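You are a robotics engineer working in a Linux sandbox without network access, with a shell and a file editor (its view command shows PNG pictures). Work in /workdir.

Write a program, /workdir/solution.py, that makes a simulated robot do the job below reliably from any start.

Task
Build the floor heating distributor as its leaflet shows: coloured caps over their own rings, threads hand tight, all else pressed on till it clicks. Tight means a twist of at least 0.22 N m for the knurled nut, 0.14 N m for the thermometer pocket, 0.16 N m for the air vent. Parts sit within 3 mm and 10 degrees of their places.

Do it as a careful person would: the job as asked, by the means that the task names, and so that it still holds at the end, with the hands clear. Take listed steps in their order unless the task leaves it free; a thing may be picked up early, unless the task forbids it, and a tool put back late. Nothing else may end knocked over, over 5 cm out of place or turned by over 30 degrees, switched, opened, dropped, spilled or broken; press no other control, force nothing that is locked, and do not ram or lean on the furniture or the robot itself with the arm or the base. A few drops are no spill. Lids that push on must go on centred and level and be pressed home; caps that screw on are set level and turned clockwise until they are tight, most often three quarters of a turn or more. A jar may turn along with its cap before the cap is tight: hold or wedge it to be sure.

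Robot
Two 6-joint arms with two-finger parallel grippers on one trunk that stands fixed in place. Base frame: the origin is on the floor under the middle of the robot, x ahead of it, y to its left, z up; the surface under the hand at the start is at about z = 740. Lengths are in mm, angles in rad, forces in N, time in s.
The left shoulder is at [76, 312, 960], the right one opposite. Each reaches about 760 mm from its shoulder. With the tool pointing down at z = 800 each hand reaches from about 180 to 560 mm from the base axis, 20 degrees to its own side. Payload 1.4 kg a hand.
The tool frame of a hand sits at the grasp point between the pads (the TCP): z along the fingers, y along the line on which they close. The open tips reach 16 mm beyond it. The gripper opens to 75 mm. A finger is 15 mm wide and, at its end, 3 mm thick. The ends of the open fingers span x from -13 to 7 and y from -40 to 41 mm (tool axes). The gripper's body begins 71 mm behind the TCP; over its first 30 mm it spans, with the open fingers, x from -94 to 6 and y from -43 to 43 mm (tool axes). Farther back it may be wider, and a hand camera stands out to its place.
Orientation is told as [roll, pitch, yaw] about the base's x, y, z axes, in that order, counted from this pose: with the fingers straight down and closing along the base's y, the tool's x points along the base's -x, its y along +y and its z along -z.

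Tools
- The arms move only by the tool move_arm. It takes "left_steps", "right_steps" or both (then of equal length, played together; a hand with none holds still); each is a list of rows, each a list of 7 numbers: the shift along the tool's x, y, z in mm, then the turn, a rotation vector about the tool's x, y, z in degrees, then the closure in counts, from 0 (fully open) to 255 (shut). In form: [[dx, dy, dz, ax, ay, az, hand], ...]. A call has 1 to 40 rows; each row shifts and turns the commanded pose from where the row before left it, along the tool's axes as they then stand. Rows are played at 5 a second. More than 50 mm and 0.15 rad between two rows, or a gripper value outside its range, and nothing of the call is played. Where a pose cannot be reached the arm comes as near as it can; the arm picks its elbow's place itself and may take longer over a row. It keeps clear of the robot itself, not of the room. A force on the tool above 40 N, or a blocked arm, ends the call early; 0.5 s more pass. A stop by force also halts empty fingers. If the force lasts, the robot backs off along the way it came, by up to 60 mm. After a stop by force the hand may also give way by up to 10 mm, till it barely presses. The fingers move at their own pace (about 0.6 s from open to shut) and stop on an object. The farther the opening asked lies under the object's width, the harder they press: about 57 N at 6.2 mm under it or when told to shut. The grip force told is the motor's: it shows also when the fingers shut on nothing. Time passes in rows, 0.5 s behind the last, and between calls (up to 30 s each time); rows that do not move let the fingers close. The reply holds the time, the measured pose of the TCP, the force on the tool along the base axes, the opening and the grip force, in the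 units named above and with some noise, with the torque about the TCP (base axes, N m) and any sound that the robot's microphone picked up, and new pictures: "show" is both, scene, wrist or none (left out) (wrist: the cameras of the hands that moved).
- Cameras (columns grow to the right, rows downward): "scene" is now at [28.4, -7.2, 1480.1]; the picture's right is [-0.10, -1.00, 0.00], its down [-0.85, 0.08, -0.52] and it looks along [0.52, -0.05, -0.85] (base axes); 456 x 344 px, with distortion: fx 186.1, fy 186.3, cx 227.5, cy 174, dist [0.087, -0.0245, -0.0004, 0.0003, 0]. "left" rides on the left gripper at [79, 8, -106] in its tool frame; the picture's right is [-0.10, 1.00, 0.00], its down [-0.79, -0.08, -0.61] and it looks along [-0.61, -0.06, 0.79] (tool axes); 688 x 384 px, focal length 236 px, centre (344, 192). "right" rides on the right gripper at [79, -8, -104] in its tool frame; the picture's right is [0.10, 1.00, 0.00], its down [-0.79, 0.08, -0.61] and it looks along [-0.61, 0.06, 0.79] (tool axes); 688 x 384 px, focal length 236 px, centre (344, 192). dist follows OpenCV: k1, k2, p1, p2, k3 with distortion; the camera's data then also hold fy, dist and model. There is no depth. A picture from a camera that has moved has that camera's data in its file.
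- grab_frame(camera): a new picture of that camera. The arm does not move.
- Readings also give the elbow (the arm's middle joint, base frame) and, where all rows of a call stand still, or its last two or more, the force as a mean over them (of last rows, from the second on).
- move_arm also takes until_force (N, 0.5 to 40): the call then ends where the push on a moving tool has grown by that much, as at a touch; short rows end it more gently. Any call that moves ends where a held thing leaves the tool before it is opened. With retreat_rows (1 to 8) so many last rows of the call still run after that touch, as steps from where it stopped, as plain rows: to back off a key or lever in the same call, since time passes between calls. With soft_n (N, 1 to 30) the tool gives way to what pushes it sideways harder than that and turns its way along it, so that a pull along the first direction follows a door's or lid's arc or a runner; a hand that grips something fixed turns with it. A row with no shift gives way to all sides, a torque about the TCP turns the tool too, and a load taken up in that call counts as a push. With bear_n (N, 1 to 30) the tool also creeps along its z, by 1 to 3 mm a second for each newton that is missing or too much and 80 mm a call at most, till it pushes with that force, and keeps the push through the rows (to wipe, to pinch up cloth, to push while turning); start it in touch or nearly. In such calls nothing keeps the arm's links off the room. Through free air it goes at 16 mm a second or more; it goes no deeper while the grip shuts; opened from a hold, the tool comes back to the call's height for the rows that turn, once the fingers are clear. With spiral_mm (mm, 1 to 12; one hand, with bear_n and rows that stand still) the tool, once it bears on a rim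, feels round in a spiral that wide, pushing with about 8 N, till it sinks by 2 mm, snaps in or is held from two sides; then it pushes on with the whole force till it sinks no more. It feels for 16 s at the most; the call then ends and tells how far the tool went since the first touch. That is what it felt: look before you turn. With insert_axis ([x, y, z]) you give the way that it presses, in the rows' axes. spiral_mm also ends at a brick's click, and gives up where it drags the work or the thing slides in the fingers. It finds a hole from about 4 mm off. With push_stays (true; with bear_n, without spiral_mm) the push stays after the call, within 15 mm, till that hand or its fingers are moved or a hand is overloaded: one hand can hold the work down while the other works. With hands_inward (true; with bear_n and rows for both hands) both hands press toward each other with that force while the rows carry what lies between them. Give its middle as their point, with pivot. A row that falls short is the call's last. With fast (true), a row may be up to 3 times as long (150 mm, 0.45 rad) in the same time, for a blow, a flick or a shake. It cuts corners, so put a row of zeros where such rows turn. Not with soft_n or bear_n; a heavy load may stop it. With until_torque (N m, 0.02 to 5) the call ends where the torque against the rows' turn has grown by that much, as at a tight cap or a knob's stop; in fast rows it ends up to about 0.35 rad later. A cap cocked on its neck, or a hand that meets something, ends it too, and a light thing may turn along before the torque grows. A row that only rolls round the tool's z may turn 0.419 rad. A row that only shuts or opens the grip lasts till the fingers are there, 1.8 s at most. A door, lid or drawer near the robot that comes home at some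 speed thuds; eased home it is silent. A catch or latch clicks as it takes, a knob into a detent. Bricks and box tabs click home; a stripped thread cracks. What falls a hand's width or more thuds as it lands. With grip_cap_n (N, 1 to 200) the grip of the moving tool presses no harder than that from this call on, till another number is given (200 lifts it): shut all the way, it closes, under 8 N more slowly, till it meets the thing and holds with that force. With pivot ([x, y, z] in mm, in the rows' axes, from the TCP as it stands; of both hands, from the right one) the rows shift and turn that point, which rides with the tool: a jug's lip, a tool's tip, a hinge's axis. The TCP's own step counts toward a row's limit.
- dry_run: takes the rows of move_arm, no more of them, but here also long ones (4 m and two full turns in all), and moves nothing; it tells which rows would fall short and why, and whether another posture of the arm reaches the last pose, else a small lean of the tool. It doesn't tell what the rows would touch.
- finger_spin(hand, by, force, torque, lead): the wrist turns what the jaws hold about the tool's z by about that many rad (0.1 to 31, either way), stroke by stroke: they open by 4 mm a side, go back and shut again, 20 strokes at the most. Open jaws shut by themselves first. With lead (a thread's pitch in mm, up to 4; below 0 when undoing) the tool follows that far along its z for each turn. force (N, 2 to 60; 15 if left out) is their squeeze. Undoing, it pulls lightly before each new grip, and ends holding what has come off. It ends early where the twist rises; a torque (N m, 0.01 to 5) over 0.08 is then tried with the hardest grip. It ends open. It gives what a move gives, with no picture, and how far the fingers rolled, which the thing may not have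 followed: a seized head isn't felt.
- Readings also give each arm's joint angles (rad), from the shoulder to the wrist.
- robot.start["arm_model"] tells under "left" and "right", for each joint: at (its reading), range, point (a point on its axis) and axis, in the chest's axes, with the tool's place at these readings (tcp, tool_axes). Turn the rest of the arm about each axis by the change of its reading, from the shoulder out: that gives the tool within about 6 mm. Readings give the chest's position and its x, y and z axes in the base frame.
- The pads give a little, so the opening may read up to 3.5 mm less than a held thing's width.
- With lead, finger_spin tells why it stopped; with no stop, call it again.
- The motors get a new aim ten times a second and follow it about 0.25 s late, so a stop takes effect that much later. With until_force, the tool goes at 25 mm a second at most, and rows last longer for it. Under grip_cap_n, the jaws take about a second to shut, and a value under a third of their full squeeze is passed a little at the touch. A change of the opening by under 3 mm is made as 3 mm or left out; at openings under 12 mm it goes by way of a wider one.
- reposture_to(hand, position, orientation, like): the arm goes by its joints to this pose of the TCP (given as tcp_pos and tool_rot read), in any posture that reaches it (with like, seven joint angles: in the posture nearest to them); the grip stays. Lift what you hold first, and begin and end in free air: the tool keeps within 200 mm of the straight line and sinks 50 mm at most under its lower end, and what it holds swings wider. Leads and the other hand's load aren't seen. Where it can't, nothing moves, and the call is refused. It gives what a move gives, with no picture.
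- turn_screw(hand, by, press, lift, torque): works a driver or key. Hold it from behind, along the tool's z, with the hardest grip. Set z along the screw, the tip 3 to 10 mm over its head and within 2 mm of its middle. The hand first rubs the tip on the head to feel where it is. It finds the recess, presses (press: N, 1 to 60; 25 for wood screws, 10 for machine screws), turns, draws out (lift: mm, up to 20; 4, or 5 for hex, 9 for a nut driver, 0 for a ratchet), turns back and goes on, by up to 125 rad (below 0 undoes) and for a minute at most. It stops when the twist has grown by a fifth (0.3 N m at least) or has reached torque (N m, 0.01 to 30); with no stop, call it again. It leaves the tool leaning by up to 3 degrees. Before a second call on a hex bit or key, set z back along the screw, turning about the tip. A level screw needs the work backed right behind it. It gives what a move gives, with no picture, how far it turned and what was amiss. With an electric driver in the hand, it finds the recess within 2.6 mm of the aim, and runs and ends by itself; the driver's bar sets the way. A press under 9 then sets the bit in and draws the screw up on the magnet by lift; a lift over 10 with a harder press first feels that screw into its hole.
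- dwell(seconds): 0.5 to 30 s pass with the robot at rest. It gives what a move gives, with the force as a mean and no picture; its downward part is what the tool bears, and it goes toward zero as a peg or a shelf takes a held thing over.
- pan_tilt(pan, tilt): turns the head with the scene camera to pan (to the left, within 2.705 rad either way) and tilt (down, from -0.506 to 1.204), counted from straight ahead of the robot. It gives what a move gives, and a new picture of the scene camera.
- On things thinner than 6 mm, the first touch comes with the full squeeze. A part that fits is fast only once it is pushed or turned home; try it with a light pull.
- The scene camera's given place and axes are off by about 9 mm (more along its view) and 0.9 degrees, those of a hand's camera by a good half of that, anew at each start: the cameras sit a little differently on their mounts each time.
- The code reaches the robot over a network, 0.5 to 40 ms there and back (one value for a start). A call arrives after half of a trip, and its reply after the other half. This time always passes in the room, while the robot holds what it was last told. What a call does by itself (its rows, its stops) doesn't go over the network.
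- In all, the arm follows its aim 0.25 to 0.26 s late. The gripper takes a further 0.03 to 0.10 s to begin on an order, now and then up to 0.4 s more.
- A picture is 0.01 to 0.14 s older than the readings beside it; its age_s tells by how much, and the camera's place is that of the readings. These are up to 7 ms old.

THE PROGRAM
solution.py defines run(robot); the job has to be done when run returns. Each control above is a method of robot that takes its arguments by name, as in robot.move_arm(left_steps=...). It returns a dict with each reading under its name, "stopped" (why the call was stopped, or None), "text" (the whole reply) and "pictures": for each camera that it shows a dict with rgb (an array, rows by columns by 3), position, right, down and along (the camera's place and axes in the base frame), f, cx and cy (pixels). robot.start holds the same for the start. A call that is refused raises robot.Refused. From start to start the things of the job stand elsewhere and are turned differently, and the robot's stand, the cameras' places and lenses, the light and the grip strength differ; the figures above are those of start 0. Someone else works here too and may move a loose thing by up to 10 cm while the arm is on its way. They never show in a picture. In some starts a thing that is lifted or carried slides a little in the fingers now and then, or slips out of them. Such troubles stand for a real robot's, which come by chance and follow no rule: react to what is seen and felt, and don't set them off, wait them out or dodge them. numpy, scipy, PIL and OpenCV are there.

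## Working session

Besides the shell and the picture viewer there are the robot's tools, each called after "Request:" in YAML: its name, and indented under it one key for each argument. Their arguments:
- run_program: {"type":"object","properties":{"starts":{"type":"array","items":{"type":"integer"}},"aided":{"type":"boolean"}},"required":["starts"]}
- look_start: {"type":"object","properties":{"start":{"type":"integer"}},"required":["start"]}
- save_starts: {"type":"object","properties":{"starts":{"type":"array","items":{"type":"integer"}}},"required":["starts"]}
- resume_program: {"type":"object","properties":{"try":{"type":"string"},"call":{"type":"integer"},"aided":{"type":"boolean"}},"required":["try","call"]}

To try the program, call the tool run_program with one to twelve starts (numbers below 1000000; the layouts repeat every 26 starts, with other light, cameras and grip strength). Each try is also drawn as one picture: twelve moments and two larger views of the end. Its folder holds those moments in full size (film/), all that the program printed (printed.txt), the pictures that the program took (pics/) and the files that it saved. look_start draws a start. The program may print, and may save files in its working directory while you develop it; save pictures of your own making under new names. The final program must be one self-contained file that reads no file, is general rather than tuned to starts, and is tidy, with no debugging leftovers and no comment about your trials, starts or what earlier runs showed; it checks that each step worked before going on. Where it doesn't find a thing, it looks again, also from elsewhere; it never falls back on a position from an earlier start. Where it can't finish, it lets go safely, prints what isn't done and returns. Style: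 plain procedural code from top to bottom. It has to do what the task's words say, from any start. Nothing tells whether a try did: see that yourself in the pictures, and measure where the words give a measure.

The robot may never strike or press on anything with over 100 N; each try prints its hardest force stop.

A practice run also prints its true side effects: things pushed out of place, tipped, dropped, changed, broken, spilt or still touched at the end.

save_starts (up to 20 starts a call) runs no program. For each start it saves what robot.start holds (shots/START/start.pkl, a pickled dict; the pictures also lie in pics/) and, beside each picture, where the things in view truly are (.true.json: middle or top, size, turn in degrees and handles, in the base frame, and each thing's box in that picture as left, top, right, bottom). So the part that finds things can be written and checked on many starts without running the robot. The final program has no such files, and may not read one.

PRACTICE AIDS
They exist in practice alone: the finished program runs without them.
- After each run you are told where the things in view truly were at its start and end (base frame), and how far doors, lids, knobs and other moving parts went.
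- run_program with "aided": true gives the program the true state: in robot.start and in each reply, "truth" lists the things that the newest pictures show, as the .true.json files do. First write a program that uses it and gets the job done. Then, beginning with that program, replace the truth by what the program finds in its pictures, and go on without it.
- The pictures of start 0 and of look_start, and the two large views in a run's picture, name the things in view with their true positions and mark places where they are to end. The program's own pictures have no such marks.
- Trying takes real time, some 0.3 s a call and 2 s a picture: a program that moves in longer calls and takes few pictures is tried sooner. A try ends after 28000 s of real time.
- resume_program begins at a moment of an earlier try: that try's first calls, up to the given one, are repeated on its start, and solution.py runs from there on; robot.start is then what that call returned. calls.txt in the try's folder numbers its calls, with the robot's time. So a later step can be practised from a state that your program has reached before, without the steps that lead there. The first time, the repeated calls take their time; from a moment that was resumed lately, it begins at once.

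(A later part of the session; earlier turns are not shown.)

Request:
run_program:
  starts: [1,2,3,4,5,6,7,8,9,10,11]
  aided: true

```text
start 1: the program ran to its end; ended at 134 s after 102 calls; force stops 0; side effects: none; picture: runs/016_start1/film.png
truly, at the start (base frame, mm): valve insert middle [455.0, 412.0, 770.0], turned 47.0 degrees; valve insert middle [446.0, 189.0, 770.0], turned 15.0 degrees; valve insert middle [516.0, 296.0, 779.0], turned 49.0 degrees; valve insert middle [510.0, 246.0, 779.0], turned 179.0 degrees; knurled nut middle [577.0, -318.0, 758.0], turned -162.0 degrees; knurled nut middle [518.0, -328.0, 758.0], turned -119.0 degrees; knurled nut middle [306.0, -339.0, 749.0], turned -37.0 degrees; knurled nut middle [486.0, -436.0, 756.0], turned -71.0 degrees; red valve cap middle [426.0, 89.0, 751.0], turned -86.0 degrees; yellow valve cap middle [673.0, 369.0, 760.0], turned 77.0 degrees; green valve cap middle [390.0, -102.0, 751.0], turned 126.0 degrees; blue valve cap middle [450.0, -21.0, 751.0], turned -154.0 degrees; thermometer pocket middle [606.0, 370.0, 762.0], turned -173.0 degrees; dial thermometer middle [416.0, 316.0, 762.0], turned -180.0 degrees; air vent middle [575.0, -260.0, 785.0], turned -90.0 degrees; vent cap middle [542.0, -160.0, 757.0], turned 85.0 degrees
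truly, at the end (base frame, mm): valve insert middle [455.0, 412.0, 770.0], turned 47.0 degrees; valve insert middle [446.0, 189.0, 770.0], turned 15.0 degrees; valve insert middle [516.0, 296.0, 779.0], turned 49.0 degrees; valve insert middle [510.0, 246.0, 779.0], turned 179.0 degrees; knurled nut middle [577.0, -318.0, 758.0], turned -162.0 degrees; knurled nut middle [518.0, -328.0, 758.0], turned -119.0 degrees; knurled nut middle [306.0, -339.0, 749.0], turned -37.0 degrees; knurled nut middle [486.0, -436.0, 756.0], turned -71.0 degrees; red valve cap middle [426.0, 89.0, 751.0], turned -86.0 degrees; yellow valve cap middle [673.0, 369.0, 760.0], turned 77.0 degrees; green valve cap middle [390.0, -102.0, 751.0], turned 126.0 degrees; blue valve cap middle [450.0, -21.0, 751.0], turned -154.0 degrees; thermometer pocket middle [606.0, 370.0, 762.0], turned -173.0 degrees; dial thermometer middle [416.0, 316.0, 762.0], turned -180.0 degrees; air vent middle [575.0, -260.0, 785.0], turned -93.0 degrees; vent cap middle [542.0, -160.0, 757.0], turned 85.0 degrees

start 2: the program ran to its end; ended at 210 s after 125 calls; force stops 0; side effects: wj nut2 is still touched; picture: runs/016_start2/film.png
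truly, at the start (base frame, mm): valve insert middle [367.0, 463.0, 752.0], turned 52.0 degrees; valve insert middle [567.0, 395.0, 779.0], turned -16.0 degrees; valve insert middle [405.0, 198.0, 770.0], turned -131.0 degrees; knurled nut middle [457.0, -285.0, 758.0], turned -90.0 degrees; knurled nut middle [442.0, -345.0, 758.0], turned 26.0 degrees; knurled nut middle [524.0, -285.0, 758.0], turned -90.0 degrees; knurled nut middle [524.0, -352.0, 758.0], turned -90.0 degrees; red valve cap middle [369.0, 31.0, 751.0], turned -157.0 degrees; yellow valve cap middle [619.0, 385.0, 760.0], turned -114.0 degrees; green valve cap middle [374.0, -262.0, 751.0], turned -177.0 degrees; blue valve cap middle [440.0, -4.0, 760.0], turned 31.0 degrees; thermometer pocket middle [392.0, 379.0, 751.0], turned 40.0 degrees; dial thermometer middle [361.0, 349.0, 762.0], turned 84.0 degrees; air vent middle [609.0, -223.0, 765.0], turned 178.0 degrees; vent cap middle [299.0, -74.0, 748.0], turned 83.0 degrees; butterfly handle middle [404.0, -107.0, 749.0], turned 114.0 degrees
truly, at the end (base frame, mm): valve insert middle [367.0, 463.0, 752.0], turned 52.0 degrees; valve insert middle [589.0, 4.0, 825.0], turned -55.0 degrees; valve insert middle [405.0, 198.0, 770.0], turned -131.0 degrees; valve insert middle [608.0, 465.0, 779.0], turned -179.0 degrees; knurled nut middle [590.0, 4.0, 818.0], turned -88.0 degrees; knurled nut middle [524.0, -352.0, 758.0], turned -90.0 degrees; red valve cap middle [369.0, 31.0, 751.0], turned -157.0 degrees; yellow valve cap middle [619.0, 385.0, 760.0], turned -114.0 degrees; green valve cap middle [374.0, -262.0, 751.0], turned -177.0 degrees; blue valve cap middle [440.0, -4.0, 760.0], turned 31.0 degrees; thermometer pocket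 middle [392.0, 379.0, 751.0], turned 40.0 degrees; dial thermometer middle [361.0, 349.0, 762.0], turned 84.0 degrees; air vent middle [609.0, -223.0, 765.0], turned 178.0 degrees; butterfly handle middle [404.0, -107.0, 749.0], turned 114.0 degrees; distributor bar middle [580.0, 65.0, 784.0], turned -90.0 degrees; valve kit board middle [595.0, 60.0, 761.0], turned -90.0 degrees

start 3: the program ran to its end; ended at 109 s after 86 calls; force stops 0; side effects: none; picture: runs/016_start3/film.png
truly, at the start (base frame, mm): valve insert middle [508.0, 295.0, 770.0], turned -137.0 degrees; valve insert middle [689.0, 177.0, 779.0], turned 109.0 degrees; valve insert middle [496.0, 348.0, 770.0], turned 65.0 degrees; valve insert middle [624.0, 408.0, 770.0], turned 73.0 degrees; knurled nut middle [646.0, -479.0, 758.0], turned -33.0 degrees; knurled nut middle [433.0, -499.0, 749.0], turned -49.0 degrees; knurled nut middle [516.0, -536.0, 754.0], turned 167.0 degrees; knurled nut middle [580.0, -525.0, 758.0], turned -161.0 degrees; red valve cap middle [435.0, -12.0, 751.0], turned 40.0 degrees; yellow valve cap middle [567.0, 221.0, 760.0], turned 132.0 degrees; green valve cap middle [520.0, -391.0, 757.0], turned -123.0 degrees; blue valve cap middle [482.0, -163.0, 751.0], turned 28.0 degrees; thermometer pocket middle [503.0, 202.0, 751.0], turned 100.0 degrees; dial thermometer middle [547.0, 14.0, 771.0], turned -102.0 degrees; air vent middle [663.0, -366.0, 765.0], turned 4.0 degrees; vent cap middle [447.0, -238.0, 748.0], turned 128.0 degrees
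truly, at the end (base frame, mm): valve insert middle [519.0, 331.0, 752.0], turned -147.0 degrees; valve insert middle [689.0, 177.0, 779.0], turned 109.0 degrees; valve insert middle [478.0, 394.0, 752.0], turned 29.0 degrees; valve insert middle [624.0, 408.0, 770.0], turned 73.0 degrees; knurled nut middle [646.0, -479.0, 758.0], turned -33.0 degrees; knurled nut middle [433.0, -499.0, 749.0], turned -49.0 degrees; knurled nut middle [419.0, -317.0, 749.0], turned -180.0 degrees; knurled nut middle [580.0, -525.0, 758.0], turned -161.0 degrees; red valve cap middle [435.0, -12.0, 751.0], turned 40.0 degrees; yellow valve cap middle [567.0, 221.0, 760.0], turned 132.0 degrees; green valve cap middle [416.0, -389.0, 751.0], turned -121.0 degrees; blue valve cap middle [482.0, -163.0, 751.0], turned 28.0 degrees; thermometer pocket middle [503.0, 202.0, 751.0], turned 100.0 degrees; dial thermometer middle [547.0, 14.0, 771.0], turned -102.0 degrees; air vent middle [663.0, -366.0, 765.0], turned 4.0 degrees; vent cap middle [447.0, -238.0, 748.0], turned 128.0 degrees

start 4: the program ran to its end; ended at 79 s after 61 calls; force stops 0; side effects: none; picture: runs/016_start4/film.png
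truly, at the start (base frame, mm): valve insert middle [400.0, 273.0, 752.0], turned 101.0 degrees; valve insert middle [481.0, 256.0, 779.0], turned 167.0 degrees; valve insert middle [517.0, 593.0, 770.0], turned 57.0 degrees; valve insert middle [623.0, 460.0, 779.0], turned 176.0 degrees; knurled nut middle [502.0, -334.0, 758.0], turned 51.0 degrees; knurled nut middle [348.0, -279.0, 749.0], turned -138.0 degrees; knurled nut middle [604.0, -248.0, 758.0], turned 172.0 degrees; knurled nut middle [583.0, -346.0, 756.0], turned 136.0 degrees; red valve cap middle [418.0, 160.0, 751.0], turned -85.0 degrees; yellow valve cap middle [326.0, 466.0, 751.0], turned 11.0 degrees; green valve cap middle [335.0, -100.0, 751.0], turned 171.0 degrees; blue valve cap middle [487.0, 128.0, 760.0], turned 43.0 degrees; thermometer pocket middle [491.0, 377.0, 762.0], turned 155.0 degrees; dial thermometer middle [635.0, 542.0, 771.0], turned 15.0 degrees; air vent middle [433.0, -236.0, 756.0], turned 96.0 degrees; vent cap middle [442.0, -175.0, 748.0], turned -172.0 degrees
truly, at the end (base frame, mm): valve insert middle [400.0, 273.0, 752.0], turned 101.0 degrees; valve insert middle [481.0, 256.0, 779.0], turned 167.0 degrees; valve insert middle [517.0, 593.0, 770.0], turned 57.0 degrees; valve insert middle [623.0, 460.0, 779.0], turned 176.0 degrees; knurled nut middle [502.0, -334.0, 758.0], turned 51.0 degrees; knurled nut middle [348.0, -279.0, 749.0], turned -138.0 degrees; knurled nut middle [604.0, -248.0, 758.0], turned 172.0 degrees; knurled nut middle [583.0, -346.0, 756.0], turned 136.0 degrees; red valve cap middle [418.0, 160.0, 751.0], turned -85.0 degrees; yellow valve cap middle [326.0, 466.0, 751.0], turned 11.0 degrees; green valve cap middle [335.0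, -100.0, 751.0], turned 171.0 degrees; blue valve cap middle [487.0, 128.0, 760.0], turned 43.0 degrees; thermometer pocket middle [491.0, 377.0, 762.0], turned 155.0 degrees; dial thermometer middle [635.0, 542.0, 771.0], turned 15.0 degrees; air vent middle [433.0, -236.0, 756.0], turned 96.0 degrees; vent cap middle [442.0, -175.0, 748.0], turned -172.0 degrees

start 5: the program ran to its end; ended at 60 s after 1503 calls; force stops 0; side effects: none; picture: runs/016_start5/film.png
truly, at the start (base frame, mm): valve insert middle [698.0, 359.0, 779.0], turned 73.0 degrees; valve insert middle [514.0, 103.0, 770.0], turned 68.0 degrees; valve insert middle [486.0, 179.0, 770.0], turned 16.0 degrees; valve insert middle [513.0, 479.0, 770.0], turned 107.0 degrees; knurled nut middle [537.0, -355.0, 758.0], turned 105.0 degrees; knurled nut middle [608.0, -434.0, 758.0], turned 168.0 degrees; knurled nut middle [435.0, -372.0, 749.0], turned -92.0 degrees; knurled nut middle [653.0, -379.0, 758.0], turned -18.0 degrees; red valve cap middle [450.0, 83.0, 751.0], turned -71.0 degrees; yellow valve cap middle [374.0, 230.0, 751.0], turned 142.0 degrees; green valve cap middle [457.0, -114.0, 751.0], turned -16.0 degrees; blue valve cap middle [436.0, -16.0, 751.0], turned -37.0 degrees; thermometer pocket middle [680.0, 270.0, 762.0], turned 27.0 degrees; dial thermometer middle [626.0, 334.0, 771.0], turned 156.0 degrees; air vent middle [659.0, -318.0, 765.0], turned 70.0 degrees; vent cap middle [457.0, -294.0, 748.0], turned 78.0 degrees
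truly, at the end (base frame, mm): valve insert middle [698.0, 359.0, 779.0], turned 73.0 degrees; valve insert middle [514.0, 103.0, 770.0], turned 68.0 degrees; valve insert middle [486.0, 179.0, 770.0], turned 16.0 degrees; valve insert middle [513.0, 479.0, 770.0], turned 107.0 degrees; knurled nut middle [537.0, -355.0, 758.0], turned 105.0 degrees; knurled nut middle [608.0, -434.0, 758.0], turned 168.0 degrees; knurled nut middle [435.0, -372.0, 749.0], turned -92.0 degrees; knurled nut middle [653.0, -379.0, 758.0], turned -18.0 degrees; red valve cap middle [450.0, 83.0, 751.0], turned -71.0 degrees; yellow valve cap middle [374.0, 230.0, 751.0], turned 142.0 degrees; green valve cap middle [457.0, -114.0, 751.0], turned -16.0 degrees; blue valve cap middle [436.0, -16.0, 751.0], turned -37.0 degrees; thermometer pocket middle [680.0, 270.0, 762.0], turned 27.0 degrees; dial thermometer middle [626.0, 334.0, 771.0], turned 156.0 degrees; air vent middle [659.0, -318.0, 765.0], turned 70.0 degrees; vent cap middle [457.0, -294.0, 748.0], turned 78.0 degrees

start 6: the program ran to its end; ended at 258 s after 159 calls; force stops 0; side effects: none; picture: runs/016_start6/film.png
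truly, at the start (base frame, mm): valve insert middle [498.0, 355.0, 779.0], turned 33.0 degrees; valve insert middle [433.0, 317.0, 770.0], turned -161.0 degrees; valve insert middle [638.0, 458.0, 779.0], turned 92.0 degrees; valve insert middle [438.0, 195.0, 770.0], turned -38.0 degrees; knurled nut middle [297.0, -297.0, 749.0], turned 157.0 degrees; knurled nut middle [515.0, -320.0, 758.0], turned 147.0 degrees; knurled nut middle [577.0, -274.0, 758.0], turned 24.0 degrees; knurled nut middle [608.0, -395.0, 757.0], turned 14.0 degrees; red valve cap middle [525.0, 81.0, 760.0], turned 169.0 degrees; yellow valve cap middle [510.0, 165.0, 760.0], turned -90.0 degrees; green valve cap middle [330.0, -222.0, 751.0], turned 96.0 degrees; blue valve cap middle [408.0, 129.0, 751.0], turned 103.0 degrees; thermometer pocket middle [442.0, 412.0, 753.0], turned 66.0 degrees; dial thermometer middle [513.0, 466.0, 771.0], turned 60.0 degrees; air vent middle [575.0, -210.0, 785.0], turned -90.0 degrees; vent cap middle [410.0, -49.0, 748.0], turned 104.0 degrees
truly, at the end (base frame, mm): valve insert middle [640.0, 4.0, 825.0], turned -6.0 degrees; valve insert middle [433.0, 317.0, 770.0], turned -161.0 degrees; valve insert middle [638.0, 458.0, 779.0], turned 92.0 degrees; valve insert middle [438.0, 195.0, 770.0], turned -38.0 degrees; knurled nut middle [297.0, -297.0, 749.0], turned 157.0 degrees; knurled nut middle [640.0, 4.0, 818.0], turned 112.0 degrees; knurled nut middle [577.0, -274.0, 758.0], turned 24.0 degrees; red valve cap middle [525.0, 81.0, 760.0], turned 169.0 degrees; yellow valve cap middle [510.0, 165.0, 760.0], turned -90.0 degrees; green valve cap middle [640.0, 4.0, 853.0], turned 107.0 degrees; blue valve cap middle [408.0, 129.0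, 751.0], turned 103.0 degrees; thermometer pocket middle [442.0, 412.0, 753.0], turned 66.0 degrees; dial thermometer middle [513.0, 466.0, 771.0], turned 60.0 degrees; air vent middle [575.0, -210.0, 785.0], turned -90.0 degrees; vent cap middle [410.0, -49.0, 748.0], turned 104.0 degrees; butterfly handle middle [491.0, -69.0, 758.0], turned 40.0 degrees

start 7: the program ran to its end; ended at 196 s after 120 calls; force stops 0; side effects: none; picture: runs/016_start7/film.png
truly, at the start (base frame, mm): valve insert middle [504.0, 419.0, 770.0], turned -114.0 degrees; valve insert middle [526.0, 274.0, 779.0], turned -157.0 degrees; valve insert middle [656.0, 323.0, 779.0], turned 146.0 degrees; valve insert middle [525.0, 119.0, 779.0], turned -28.0 degrees; knurled nut middle [598.0, -488.0, 758.0], turned 0.0 degrees; knurled nut middle [523.0, -379.0, 758.0], turned 65.0 degrees; knurled nut middle [588.0, -426.0, 758.0], turned -134.0 degrees; knurled nut middle [372.0, -382.0, 749.0], turned 157.0 degrees; red valve cap middle [384.0, -103.0, 751.0], turned 111.0 degrees; yellow valve cap middle [470.0, 269.0, 757.0], turned -178.0 degrees; green valve cap middle [391.0, -169.0, 751.0], turned -6.0 degrees; blue valve cap middle [510.0, -103.0, 760.0], turned -5.0 degrees; thermometer pocket middle [432.0, 406.0, 753.0], turned 162.0 degrees; dial thermometer middle [410.0, 334.0, 762.0], turned 142.0 degrees; air vent middle [575.0, -310.0, 785.0], turned -90.0 degrees; vent cap middle [509.0, -210.0, 757.0], turned -125.0 degrees
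truly, at the end (base frame, mm): valve insert middle [504.0, 419.0, 770.0], turned -114.0 degrees; valve insert middle [526.0, 274.0, 779.0], turned -157.0 degrees; valve insert middle [656.0, 323.0, 779.0], turned 146.0 degrees; valve insert middle [525.0, 119.0, 779.0], turned -28.0 degrees; knurled nut middle [598.0, -488.0, 758.0], turned 0.0 degrees; knurled nut middle [523.0, -379.0, 758.0], turned 65.0 degrees; knurled nut middle [588.0, -426.0, 758.0], turned -134.0 degrees; knurled nut middle [372.0, -382.0, 749.0], turned 157.0 degrees; red valve cap middle [384.0, -103.0, 751.0], turned 111.0 degrees; yellow valve cap middle [470.0, 269.0, 757.0], turned -178.0 degrees; green valve cap middle [391.0, -169.0, 751.0], turned -6.0 degrees; blue valve cap middle [510.0, -103.0, 760.0], turned -5.0 degrees; thermometer pocket middle [432.0, 406.0, 753.0], turned 162.0 degrees; dial thermometer middle [410.0, 334.0, 762.0], turned 142.0 degrees; air vent middle [639.0, -220.0, 827.0], turned -69.0 degrees; vent cap middle [736.0, -175.0, 757.0], turned 100.0 degrees

start 8: the program ran to its end; ended at 256 s after 150 calls; force stops 0; side effects: none; picture: runs/016_start8/film.png
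truly, at the start (base frame, mm): valve insert middle [701.0, 367.0, 779.0], turned -81.0 degrees; valve insert middle [463.0, 228.0, 770.0], turned 13.0 degrees; valve insert middle [476.0, 169.0, 752.0], turned -108.0 degrees; valve insert middle [473.0, 103.0, 770.0], turned 146.0 degrees; knurled nut middle [472.0, -385.0, 749.0], turned 128.0 degrees; knurled nut middle [566.0, -463.0, 758.0], turned 65.0 degrees; knurled nut middle [562.0, -378.0, 758.0], turned -146.0 degrees; knurled nut middle [624.0, -474.0, 758.0], turned 99.0 degrees; red valve cap middle [443.0, -32.0, 751.0], turned -58.0 degrees; yellow valve cap middle [422.0, 164.0, 751.0], turned -113.0 degrees; green valve cap middle [440.0, -152.0, 751.0], turned 166.0 degrees; blue valve cap middle [500.0, 36.0, 751.0], turned -23.0 degrees; thermometer pocket middle [525.0, 250.0, 754.0], turned -53.0 degrees; dial thermometer middle [460.0, 357.0, 762.0], turned -36.0 degrees; air vent middle [625.0, -310.0, 785.0], turned -90.0 degrees; vent cap middle [420.0, -216.0, 748.0], turned 144.0 degrees
truly, at the end (base frame, mm): valve insert middle [701.0, 367.0, 779.0], turned -81.0 degrees; valve insert middle [463.0, 228.0, 770.0], turned 13.0 degrees; valve insert middle [476.0, 169.0, 752.0], turned -108.0 degrees; valve insert middle [473.0, 103.0, 770.0], turned 146.0 degrees; knurled nut middle [472.0, -385.0, 749.0], turned 128.0 degrees; knurled nut middle [562.0, -378.0, 758.0], turned -146.0 degrees; knurled nut middle [624.0, -474.0, 758.0], turned 99.0 degrees; red valve cap middle [443.0, -32.0, 751.0], turned -58.0 degrees; yellow valve cap middle [422.0, 164.0, 751.0], turned -113.0 degrees; green valve cap middle [440.0, -152.0, 751.0], turned 166.0 degrees; blue valve cap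 middle [500.0, 36.0, 751.0], turned -23.0 degrees; thermometer pocket middle [524.0, 250.0, 754.0], turned -53.0 degrees; dial thermometer middle [460.0, 357.0, 762.0], turned -36.0 degrees; air vent middle [689.0, -220.0, 827.0], turned -97.0 degrees; vent cap middle [689.0, -220.0, 858.0], turned 140.0 degrees; butterfly handle middle [483.0, -236.0, 749.0], turned 1.0 degrees

start 9: the program ran to its end; ended at 67 s after 56 calls; force stops 0; side effects: none; picture: runs/016_start9/film.png
truly, at the start (base frame, mm): valve insert middle [584.0, 463.0, 752.0], turned -151.0 degrees; valve insert middle [494.0, 399.0, 779.0], turned -161.0 degrees; valve insert middle [454.0, 282.0, 770.0], turned 38.0 degrees; valve insert middle [423.0, 338.0, 770.0], turned -106.0 degrees; knurled nut middle [546.0, -410.0, 758.0], turned -26.0 degrees; knurled nut middle [352.0, -429.0, 749.0], turned -82.0 degrees; knurled nut middle [415.0, -390.0, 749.0], turned 94.0 degrees; knurled nut middle [577.0, -496.0, 756.0], turned 70.0 degrees; red valve cap middle [468.0, -13.0, 757.0], turned -128.0 degrees; yellow valve cap middle [371.0, 93.0, 751.0], turned -169.0 degrees; green valve cap middle [360.0, -196.0, 751.0], turned -65.0 degrees; blue valve cap middle [382.0, -83.0, 751.0], turned 27.0 degrees; thermometer pocket middle [516.0, 273.0, 762.0], turned -109.0 degrees; dial thermometer middle [655.0, 240.0, 771.0], turned 106.0 degrees; air vent middle [575.0, -310.0, 785.0], turned -90.0 degrees; vent cap middle [432.0, -187.0, 748.0], turned 29.0 degrees
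truly, at the end (base frame, mm): valve insert middle [584.0, 463.0, 752.0], turned -151.0 degrees; valve insert middle [494.0, 399.0, 779.0], turned -161.0 degrees; valve insert middle [454.0, 282.0, 770.0], turned 38.0 degrees; valve insert middle [423.0, 338.0, 770.0], turned -106.0 degrees; knurled nut middle [546.0, -410.0, 758.0], turned -26.0 degrees; knurled nut middle [352.0, -429.0, 749.0], turned -82.0 degrees; knurled nut middle [415.0, -390.0, 749.0], turned 94.0 degrees; knurled nut middle [577.0, -496.0, 756.0], turned 70.0 degrees; red valve cap middle [468.0, -13.0, 757.0], turned -128.0 degrees; yellow valve cap middle [371.0, 93.0, 751.0], turned -169.0 degrees; green valve cap middle [360.0, -196.0, 751.0], turned -65.0 degrees; blue valve cap middle [382.0, -83.0, 751.0], turned 27.0 degrees; thermometer pocket middle [516.0, 273.0, 762.0], turned -109.0 degrees; dial thermometer middle [655.0, 240.0, 771.0], turned 106.0 degrees; air vent middle [640.0, -220.0, 831.0], turned -165.0 degrees; vent cap middle [432.0, -187.0, 748.0], turned 29.0 degrees

start 10: the program ran to its end; ended at 19 s after 1503 calls; force stops 0; side effects: none; picture: runs/016_start10/film.png
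truly, at the start (base frame, mm): valve insert middle [471.0, 42.0, 770.0], turned -42.0 degrees; valve insert middle [577.0, 210.0, 779.0], turned -161.0 degrees; valve insert middle [584.0, 412.0, 770.0], turned -10.0 degrees; valve insert middle [492.0, 106.0, 770.0], turned -136.0 degrees; knurled nut middle [557.0, -435.0, 758.0], turned -90.0 degrees; knurled nut middle [465.0, -475.0, 749.0], turned 94.0 degrees; knurled nut middle [522.0, -514.0, 755.0], turned -124.0 degrees; knurled nut middle [651.0, -498.0, 758.0], turned -168.0 degrees; red valve cap middle [423.0, -139.0, 751.0], turned -52.0 degrees; yellow valve cap middle [392.0, 166.0, 751.0], turned -146.0 degrees; green valve cap middle [569.0, -367.0, 760.0], turned -140.0 degrees; blue valve cap middle [501.0, -90.0, 751.0], turned -117.0 degrees; thermometer pocket middle [704.0, 287.0, 762.0], turned 71.0 degrees; dial thermometer middle [634.0, 218.0, 771.0], turned 63.0 degrees; air vent middle [661.0, -346.0, 765.0], turned -122.0 degrees; vent cap middle [467.0, -205.0, 748.0], turned -60.0 degrees
truly, at the end (base frame, mm): valve insert middle [471.0, 42.0, 770.0], turned -42.0 degrees; valve insert middle [577.0, 210.0, 779.0], turned -161.0 degrees; valve insert middle [584.0, 412.0, 770.0], turned -10.0 degrees; valve insert middle [492.0, 106.0, 770.0], turned -136.0 degrees; knurled nut middle [557.0, -435.0, 758.0], turned -90.0 degrees; knurled nut middle [465.0, -475.0, 749.0], turned 94.0 degrees; knurled nut middle [522.0, -514.0, 755.0], turned -124.0 degrees; knurled nut middle [651.0, -498.0, 758.0], turned -168.0 degrees; red valve cap middle [423.0, -139.0, 751.0], turned -52.0 degrees; yellow valve cap middle [392.0, 166.0, 751.0], turned -146.0 degrees; green valve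 cap middle [569.0, -367.0, 760.0], turned -140.0 degrees; blue valve cap middle [501.0, -90.0, 751.0], turned -117.0 degrees; thermometer pocket middle [704.0, 287.0, 762.0], turned 71.0 degrees; dial thermometer middle [634.0, 218.0, 771.0], turned 63.0 degrees; air vent middle [661.0, -346.0, 765.0], turned -122.0 degrees; vent cap middle [467.0, -205.0, 748.0], turned -60.0 degrees

start 11: the program ran to its end; ended at 88 s after 70 calls; force stops 0; side effects: none; picture: runs/016_start11/film.png
truly, at the start (base frame, mm): valve insert middle [487.0, 532.0, 770.0], turned 169.0 degrees; valve insert middle [491.0, 368.0, 779.0], turned 20.0 degrees; valve insert middle [365.0, 239.0, 770.0], turned 111.0 degrees; valve insert middle [371.0, 351.0, 770.0], turned -178.0 degrees; knurled nut middle [483.0, -366.0, 758.0], turned 91.0 degrees; knurled nut middle [371.0, -398.0, 749.0], turned -86.0 degrees; knurled nut middle [508.0, -272.0, 758.0], turned 106.0 degrees; knurled nut middle [554.0, -382.0, 758.0], turned -56.0 degrees; red valve cap middle [385.0, 129.0, 751.0], turned 135.0 degrees; yellow valve cap middle [564.0, 379.0, 760.0], turned 55.0 degrees; green valve cap middle [374.0, -83.0, 751.0], turned 152.0 degrees; blue valve cap middle [347.0, 49.0, 751.0], turned -104.0 degrees; thermometer pocket middle [401.0, 330.0, 751.0], turned 40.0 degrees; dial thermometer middle [441.0, 165.0, 771.0], turned -172.0 degrees; air vent middle [392.0, -349.0, 756.0], turned 70.0 degrees; vent cap middle [442.0, -147.0, 757.0], turned -171.0 degrees
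truly, at the end (base frame, mm): valve insert middle [487.0, 532.0, 770.0], turned 169.0 degrees; valve insert middle [590.0, 4.0, 825.0], turned -9.0 degrees; valve insert middle [365.0, 239.0, 770.0], turned 111.0 degrees; valve insert middle [371.0, 351.0, 770.0], turned -178.0 degrees; knurled nut middle [483.0, -366.0, 758.0], turned 91.0 degrees; knurled nut middle [508.0, -272.0, 758.0], turned 106.0 degrees; knurled nut middle [554.0, -382.0, 758.0], turned -56.0 degrees; red valve cap middle [385.0, 129.0, 751.0], turned 135.0 degrees; yellow valve cap middle [564.0, 379.0, 760.0], turned 55.0 degrees; green valve cap middle [590.0, 4.0, 853.0], turned 148.0 degrees; blue valve cap middle [347.0, 49.0, 751.0], turned -104.0 degrees; thermometer pocket middle [401.0, 330.0, 751.0], turned 40.0 degrees; dial thermometer middle [441.0, 165.0, 771.0], turned -172.0 degrees; butterfly handle middle [409.0, -225.0, 749.0], turned -85.0 degrees; distributor bar middle [580.0, 65.0, 784.0], turned -90.0 degrees; valve kit board middle [595.0, 60.0, 761.0], turned -90.0 degrees
```

```bash
cd /workdir; for s in 11 2 6; do echo == $s; grep -v -e inhand -e LOOK -e gripped -e '^at' -e ' err' runs/016_start$s/out.txt | cut -c1-160 | sed 's/  */ /g'; done
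```

```text
== 11
lower -8 [ -0.99 -31.14 62.81] [-0.1 -0.2 0.9] 
lower -20 [ -0.81 -30.53 50.95] [ 1.1 -0.8 0.4] 
lower -27 [ -0.72 -30.77 44.66] [-2.9 -0.6 5.5] 
 true [([1.0, -31.0, 76.0], 1, -8.0)]
press 6 t=28.0 foot [ -3.05 -31.11 44.06] axis [0.57 0.07] F [-1.5 2.2 7.2] lag [-0.06 0.51 0.6 4.72 0.19 -0.3 ] 
press 12 t=29.6 foot [ -6.04 -31.29 40.7 ] axis [0.52 0.1 ] F [ 3. -1.6 13.1] lag [-0.05 1.31 0.36 10.49 0.18 -0.33] 
press 18 t=31.1 foot [ -9.89 -30.05 35.73] axis [ 0.87 -0.3 ] F [ 1.7 1.1 18.1] lag [-0.09 1.8 1.05 15.07 -0.2 -0.46] 
 true [([0.0, -31.0, 76.0], 1, -8.0)]
unloaded [ -1.66 -31.88 47.34] [ 4.8 -2. 0.3]
 true [([0.0, -31.0, 76.0], 1, -8.0)]
press -3 t=36.0 foot [ -0.75 -32.01 47.84] axis [-0.25 0.18] F [-4.3 2.6 -1.5] lag [-0.14 -0.2 -0.14 -2.5 -0.19 -0.23] 
press -6 t=37.5 foot [ -0.39 -32.7 52.5 ] axis [-0.44 -0.01] F [ 0.5 0.7 -3.3] lag [-0.17 -0.13 -0.55 -5.24 -0.41 -0.11] 
 pulled [([0.0, -31.0, 81.0], 1, -8.0)]
lower 30 [ 1.09 -30.3 103.3 ] [-0.5 -0.1 1.1] 
lower 24 [ 0.01 -30.45 97.61] [ 0.6 -0.2 0.2] 
lower 20 [ -0.47 -30.06 92.91] [ 0.3 -0.2 1.6] 
lower 16 [ 0.8 -29.17 91.41] [-3.9 -2.4 3.7] 
 true [([1.0, -31.0, 105.0], 1, 147.0)]
press 3 t=73.5 foot [ 1.22 -31.39 92.29] axis [0.49 0.02] F [-1.9 -0.5 2.4] lag [ 0.13 0.23 0.52 1.96 0.16 -0.1 ] 
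press 6 t=75.0 foot [ 0.39 -32.26 91.21] axis [0.54 0.05] F [-1.5 -1.2 6.5] lag [0.14 0.52 0.79 4.49 0.3 0.07] 
press 9 t=76.5 foot [ -1.46 -32.9 89.11] axis [0.73 0.17] F [0.8 0.2 9. ] lag [ 0.02 0.8 1. 6.9 0.09 -0.11] 
press 12 t=78.0 foot [ -3.02 -32.69 86.73] axis [0.63 0.11] F [ 2.4 1.7 13.5] lag [-0.05 1.04 1.27 9.64 0. -0.18] ['heard: snap']
 true [([-1.0, -31.0, 104.0], 1, 148.0)]
unloaded [ 1.96 -31.08 93.12] [0.8 0.7 0.5]
 true [([0.0, -31.0, 104.0], 0, 148.0)]
press -3 t=82.1 foot [ 1.51 -29.95 93.84] axis [-0.12 -0.3 ] F [ 0.2 1.1 -1.1] lag [ 0.04 -0.15 -0.29 -2.43 0.08 -0.19] 
press -6 t=83.6 foot [ 2.01 -28.74 98.61] axis [-0.16 -0.23] F [-3.8 -3.7 -3. ] lag [-0.09 -0.41 0.03 -5.63 -0.15 -0.31] 
 pulled [([0.0, -31.0, 108.0], 0, 148.0)]
 true [([0.0, -31.0, 104.0], 0, 148.0)]
== 2
lower -8 [ -1.21 -30.65 62.9 ] [ 0.6 -0.5 0.2] 
lower -20 [ -1.48 -30.71 51.05] [ 0.1 -1.2 0. ] 
lower -27 [ -0.36 -30.54 44.83] [-1.2 -0.1 0.8] 
 true [([0.0, -31.0, 76.0], 0, -55.0)]
lower 15 [ -0.38 -30.41 86.28] [ 0.8 0.2 -0.3] 
lower 3 [ -0.18 -30.46 74.49] [1.4 0.5 0.5] 
lower -5 [ -0.34 -30.56 68.26] [ 0.5 -0.2 1.2] 
lower -9 [ 0.14 -30.14 64.55] [-0.4 1.2 0.8] 
 true [([0.0, -31.0, 74.0], 0, -64.0)]
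 true [([0.0, -31.0, 73.0], 0, -64.0)]
 s0 t=68.1 35.2..-34.8 sum 70 [ -0.1 -30.6 74.3] F [-6.6 -5.3 4.7] Tz 0.11 w 33.0 59.2 
 s1 t=76.2 35.1..-35.1 sum 140 [ -0.7 -30.7 74.6] F [-8. -5.5 3.4] Tz 0.11 w 33.0 58.1 
 s2 t=83.7 34.4..-34.8 sum 209 [ -1. -30.7 74.4] F [-1.6 -3. 2.2] Tz 0.13 w 32.8 58.6 
 s3 t=91.3 34.9..-34.8 sum 279 [ -0.7 -30.6 73. ] F [-3.4 -3.8 0.6] Tz 0.07 w 32.5 59.1 
 s4 t=98.0 34.7..-35.2 sum 349 [ -0.3 -30.7 73.9] F [-5.5 -4.3 3.7] Tz 0.13 w 32.2 59.0 
 true [([0.0, -31.0, 72.0], 0, -47.0)]
 s5 t=105.7 34.8..-35.3 sum 419 [ 0.3 -31. 74.2] F [-5.9 -5. 3.3] Tz 0.08 w 32.0 59.0 
 s6 t=113.1 34.8..-35.3 sum 489 [ 0.7 -31.2 73.8] F [1.8 1.8 4.6] Tz 0.03 w 31.8 59.0 
 s7 t=120.8 34.6..-34.9 sum 559 [ 1. -30.2 74. ] F [6.2 3.6 3.7] Tz -0.00 w 31.8 58.9 
 s8 t=128.7 34.9..-35.2 sum 629 [ 0.3 -30.2 73.2] F [-6.1 -4.4 1.1] Tz 0.07 w 32.0 59.9 
 s9 t=136.2 34.8..-35.1 sum 699 [ 0.1 -30.1 73. ] F [-4.4 -4.4 2. ] Tz 0.09 w 32.0 59.3 
 true [([0.0, -31.0, 71.0], 0, -37.0)]
 s10 t=144.0 34.9..-34.6 sum 768 [ 0.4 -29.6 71.8] F [-4.5 -4.5 0.7] Tz 0.09 w 32.2 59.2 
 s11 t=151.5 35.3..-34.5 sum 838 [ 0.1 -30.2 73.2] F [-4.1 -2.8 2.5] Tz 0.04 w 32.2 58.8 
 s12 t=158.4 35.1..-34.7 sum 908 [ 0.5 -29.8 73.4] F [-3.4 -4. 1.7] Tz 0.01 w 32.5 58.9 
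 s13 t=166.8 35.3..-34.7 sum 978 [ 0.7 -30.2 72.5] F [-6.7 -5. 2.7] Tz 0.09 w 32.5 58.4 
 s14 t=174.0 35.5..-34.7 sum 1048 [ 0.9 -30.1 72.4] F [-7.2 -4.9 0.2] Tz 0.12 w 32.8 59.1 
 true [([0.0, -31.0, 69.0], 0, -30.0)]
 s15 t=180.0 34.8..-3.1 sum 1086 [ 1.1 -29.5 72.9] F [0. 0.8 2.1] Tz -0.17 w 32.8 59.4 stopped in row 6 (right hand): the torque grew by the amount asked; th
 fine 1: at 0.1 Tz 0.10 [5.1 2.6 0.7] 33.0 
 fine 2: at 0.2 Tz 0.15 [-2.3 -1.1 0.1] 33.0 
 fine 3: at 1.3 Tz 0.23 [ 4.7 1.1 -0.4] 33.0 
 fine 4: at 2.0 Tz 0.24 [4.5 1.2 0.5] 33.0 
 fine 5: at 3.2 Tz 0.30 [3.8 0.7 0.2] 33.0 
 fine 6: at 3.7 Tz 0.29 [ 2.1 -0.3 0. ] 33.0 
 fine 7: at 4.9 Tz 0.35 [ 4.1 -0.2 1.1] 33.0 
 fine 8: at 5.9 Tz 0.39 [-0.7 -1.6 -0.2] 33.0 
 fine 9: at 6.8 Tz 0.42 [-0.4 -1.7 -0.9] 33.0 
 fine 10: at 7.9 Tz 0.47 [-0.3 -1.1 0.4] 33.0 
 fine 11: at 9.1 Tz 0.45 [ 0. -1.4 0.7] 33.0 
 fine 12: at 10.0 Tz 0.17 [-6.1 -1.9 -0.3] 33.0 
 fine 14: at 11.4 Tz 0.47 [-0.7 -0.5 0.1] 33.0 
 fine 16: at 13.6 Tz 0.46 [ 0.4 -1.3 0.8] 33.0 
 fine 18: at 16.0 Tz 0.37 [ 3.6 -0.4 0.2] 33.0 
 fine 20: at 18.2 Tz 0.33 [-0.2 -0.1 0.5] 32.8 
 fine 23: at 21.5 Tz 0.20 [ 4.5 2. -0.1] 32.5 
 fine 26: at 24.5 Tz 0.23 [0.9 0.3 0. ] 32.0 
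 fine 30: at 27.7 Tz 0.47 [3.6 0.1 0.1] 31.8 
 fine 35: at 32.0 Tz 0.74 [ 1.9 -1.4 -0.3] 31.8 
 fine 40: at 36.7 Tz 0.86 [ 1.8 -3. -0.2] 31.8 
 fine 45: at 41.2 Tz 0.88 [ 4.6 -1.1 -0.2] 32.0 
 fine 50: at 46.1 Tz 0.91 [ 2.2 -1.6 0.3] 32.5 
 true [([0.0, -31.0, 69.0], 0, -87.0)]
== 6
lower -8 [ -0.68 -30.57 62.8 ] [-0.1 -0.4 -0.3] 
lower -20 [ -1.28 -30.45 49.2 ] [1.2 0.2 0.2] 
lower -27 [ -0.5 -30.26 44.89] [-5.9 3.4 2. ] 
 true [([1.0, -31.0, 76.0], 1, -4.0)]
lower 15 [ -0.55 -31.05 85.99] [-6.2 -3.5 -1.3] 
lower 3 [ 0.15 -31.28 74.71] [ 1.8 1. -0.3] 
lower -5 [ 0.66 -30.76 67.01] [-0.7 -0.2 0. ] 
lower -9 [ 0.02 -30.62 63.02] [-1.3 0.2 -0.1] 
 true [([0.0, -31.0, 73.0], 0, 177.0)]
 true [([0.0, -31.0, 73.0], 0, 177.0)]
 s0 t=66.3 34.6..-33.2 sum 68 [ 6.7 -27.1 84.6] F [-3.5 -1.3 6.9] Tz 0.05 w 32.7 12.0 
 s1 t=73.2 34.6..-33.3 sum 136 [ 5.9 -27.3 84.1] F [-4.2 -1.4 8.3] Tz 0.06 w 32.2 13.9 
 s2 t=80.3 34.7..-34.4 sum 205 [ 3.1 -29.7 76.8] F [-2.1 0.1 4.3] Tz 0.06 w 32.2 11.2 
 s3 t=87.3 34.7..-34.0 sum 274 [ 2.4 -29.2 76.4] F [-0.5 -0.8 3. ] Tz 0.06 w 32.4 10.7 
 s4 t=94.3 34.4..-34.2 sum 342 [ 5.7 -28. 81.9] F [-3.1 -1.2 7.1] Tz 0.08 w 32.2 10.9 
 true [([0.0, -31.0, 72.0], 0, 173.0)]
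 s5 t=101.1 34.7..-33.5 sum 410 [ 4.5 -28.5 82.3] F [-4. -2.1 7.4] Tz 0.10 w 32.2 10.6 
 s6 t=108.0 34.7..-33.8 sum 479 [ 3.6 -28.8 77.7] F [-3.1 -1.7 4.5] Tz 0.10 w 32.2 10.9 
 s7 t=115.1 34.9..-33.8 sum 548 [ 2.6 -29.3 75.7] F [-3.3 -1.8 3.5] Tz 0.10 w 32.4 8.5 
 s8 t=122.1 34.6..-33.2 sum 615 [ 6.1 -27.5 83.8] F [-4.4 -1.2 6.4] Tz 0.11 w 32.5 10.1 
 s9 t=129.0 34.9..-33.6 sum 684 [ 4.8 -27.3 81.5] F [-3.8 -1.8 7.7] Tz 0.14 w 32.9 15.3 
 true [([0.0, -31.0, 71.0], 0, 178.0)]
 s10 t=136.1 34.8..-33.8 sum 753 [ 4.2 -29. 79.5] F [-2.9 -0.7 8.1] Tz 0.10 w 32.7 13.8 
 s11 t=143.4 34.6..-34.3 sum 821 [ 2.7 -30. 74. ] F [-4.2 -0.3 3.9] Tz 0.05 w 32.9 13.9 
 s12 t=150.6 35.0..-34.0 sum 890 [ 1.6 -29.8 72.5] F [-3.2 -0.6 3.7] Tz 0.09 w 33.1 15.2 
 s13 t=157.4 34.7..-33.8 sum 959 [ 4.5 -28.4 78.2] F [-3.5 -1.6 7.6] Tz 0.07 w 33.3 14.4 
 s14 t=164.1 35.1..-33.6 sum 1028 [ 2.1 -29. 75.1] F [-3.3 -1.9 4.3] Tz 0.13 w 33.6 11.0 
 true [([0.0, -31.0, 69.0], 0, -174.0)]
 s15 t=171.0 34.6..-33.8 sum 1096 [ 1.1 -29.9 73.2] F [-3.7 -2.8 1.8] Tz 0.23 w 33.6 15.6 
 s16 t=178.2 34.4..-34.7 sum 1165 [ 1. -30.3 69.8] F [-0.8 -1.3 -0.5] Tz 0.04 w 33.6 11.1 
 s17 t=185.9 35.1..-34.4 sum 1235 [ 0.4 -30.3 68.5] F [-2.7 -2.9 -0.6] Tz 0.12 w 33.4 11.1 
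 s18 t=193.1 34.9..-34.3 sum 1304 [ -0.9 -30.3 69.2] F [-2.6 -1.6 0.1] Tz 0.06 w 33.4 9.9 
 s19 t=200.3 34.8..-34.1 sum 1373 [ -1. -29.3 68.2] F [-4.6 -5.1 0. ] Tz 0.27 w 33.4 14.1 
 fine 2: at 0.7 Tz 0.19 [3.7 1.2 0.2] 33.6 
 fine 4: at 2.8 Tz 0.14 [4.2 0.2 1.4] 33.6 
 fine 6: at 5.1 Tz 0.18 [-5.5 -3.4 -0.1] 33.4 
 fine 8: at 7.1 Tz 0.21 [ 4.6 1.6 -0.1] 33.4 
 fine 12: at 11.2 Tz 0.06 [-3.2 -0.4 0. ] 33.0 
 fine 16: at 15.7 Tz 0.06 [-1.8 -0.6 0.6] 32.5 
 fine 24: at 22.7 Tz 0.16 [ 2.9 1.4 -0.1] 32.9 
 true [([0.0, -31.0, 69.0], 0, 112.0)]
lower 30 [ 1. -29.91 102.76] [-3.9 -2.9 -0.1] 
lower 24 [ 0.42 -30.05 96.56] [1.6 0.2 0.6] 
lower 20 [ 0.72 -30.19 92.87] [0.3 0.2 1.2] 
lower 16 [ 1.24 -29.7 91.45] [-1.5 -2.2 3.9] 
 true [([0.0, -31.0, 105.0], 0, 107.0)]
press 3 t=245.7 foot [ 1.51 -31.7 92.16] axis [0.25 0.37] F [-2.6 -1.2 1.7] lag [0.1 0.23 0.58 1.97 0. 0.35] 
press 6 t=247.2 foot [ 0.89 -32.48 90.55] axis [0.67 0.56] F [-2.5 -1.3 6.2] lag [-0. -0.14 2.27 3.34 -0.17 0.19] 
press 9 t=248.7 foot [ -0.46 -33.39 87.59] axis [0.59 0.43] F [-1.5 -1.4 8.4] lag [0.05 0.62 1.34 6.78 0.08 0.39] ['heard: snap']
 true [([0.0, -31.0, 104.0], 1, 107.0)]
unloaded [ 4.09 -28.7 96.53] [-5.2 -2.8 -0.2]
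 true [([0.0, -31.0, 104.0], 0, 107.0)]
press -3 t=252.3 foot [ 2.87 -30.94 93.38] axis [-0.09 -0.09] F [ 3. 2.6 -0.3] lag [ 0.09 -0.45 0.25 -2.81 0.03 -0.04] 
press -6 t=253.8 foot [ 3.69 -31.04 95.16] axis [-0.01 0.03] F [-5.1 -2. -6.8] lag [ 0.01 -0.93 0.36 -5.72 -0.07 -0.06] 
 pulled [([0.0, -31.0, 104.0], 0, 107.0)]
 true [([0.0, -31.0, 104.0], 0, 107.0)]
```

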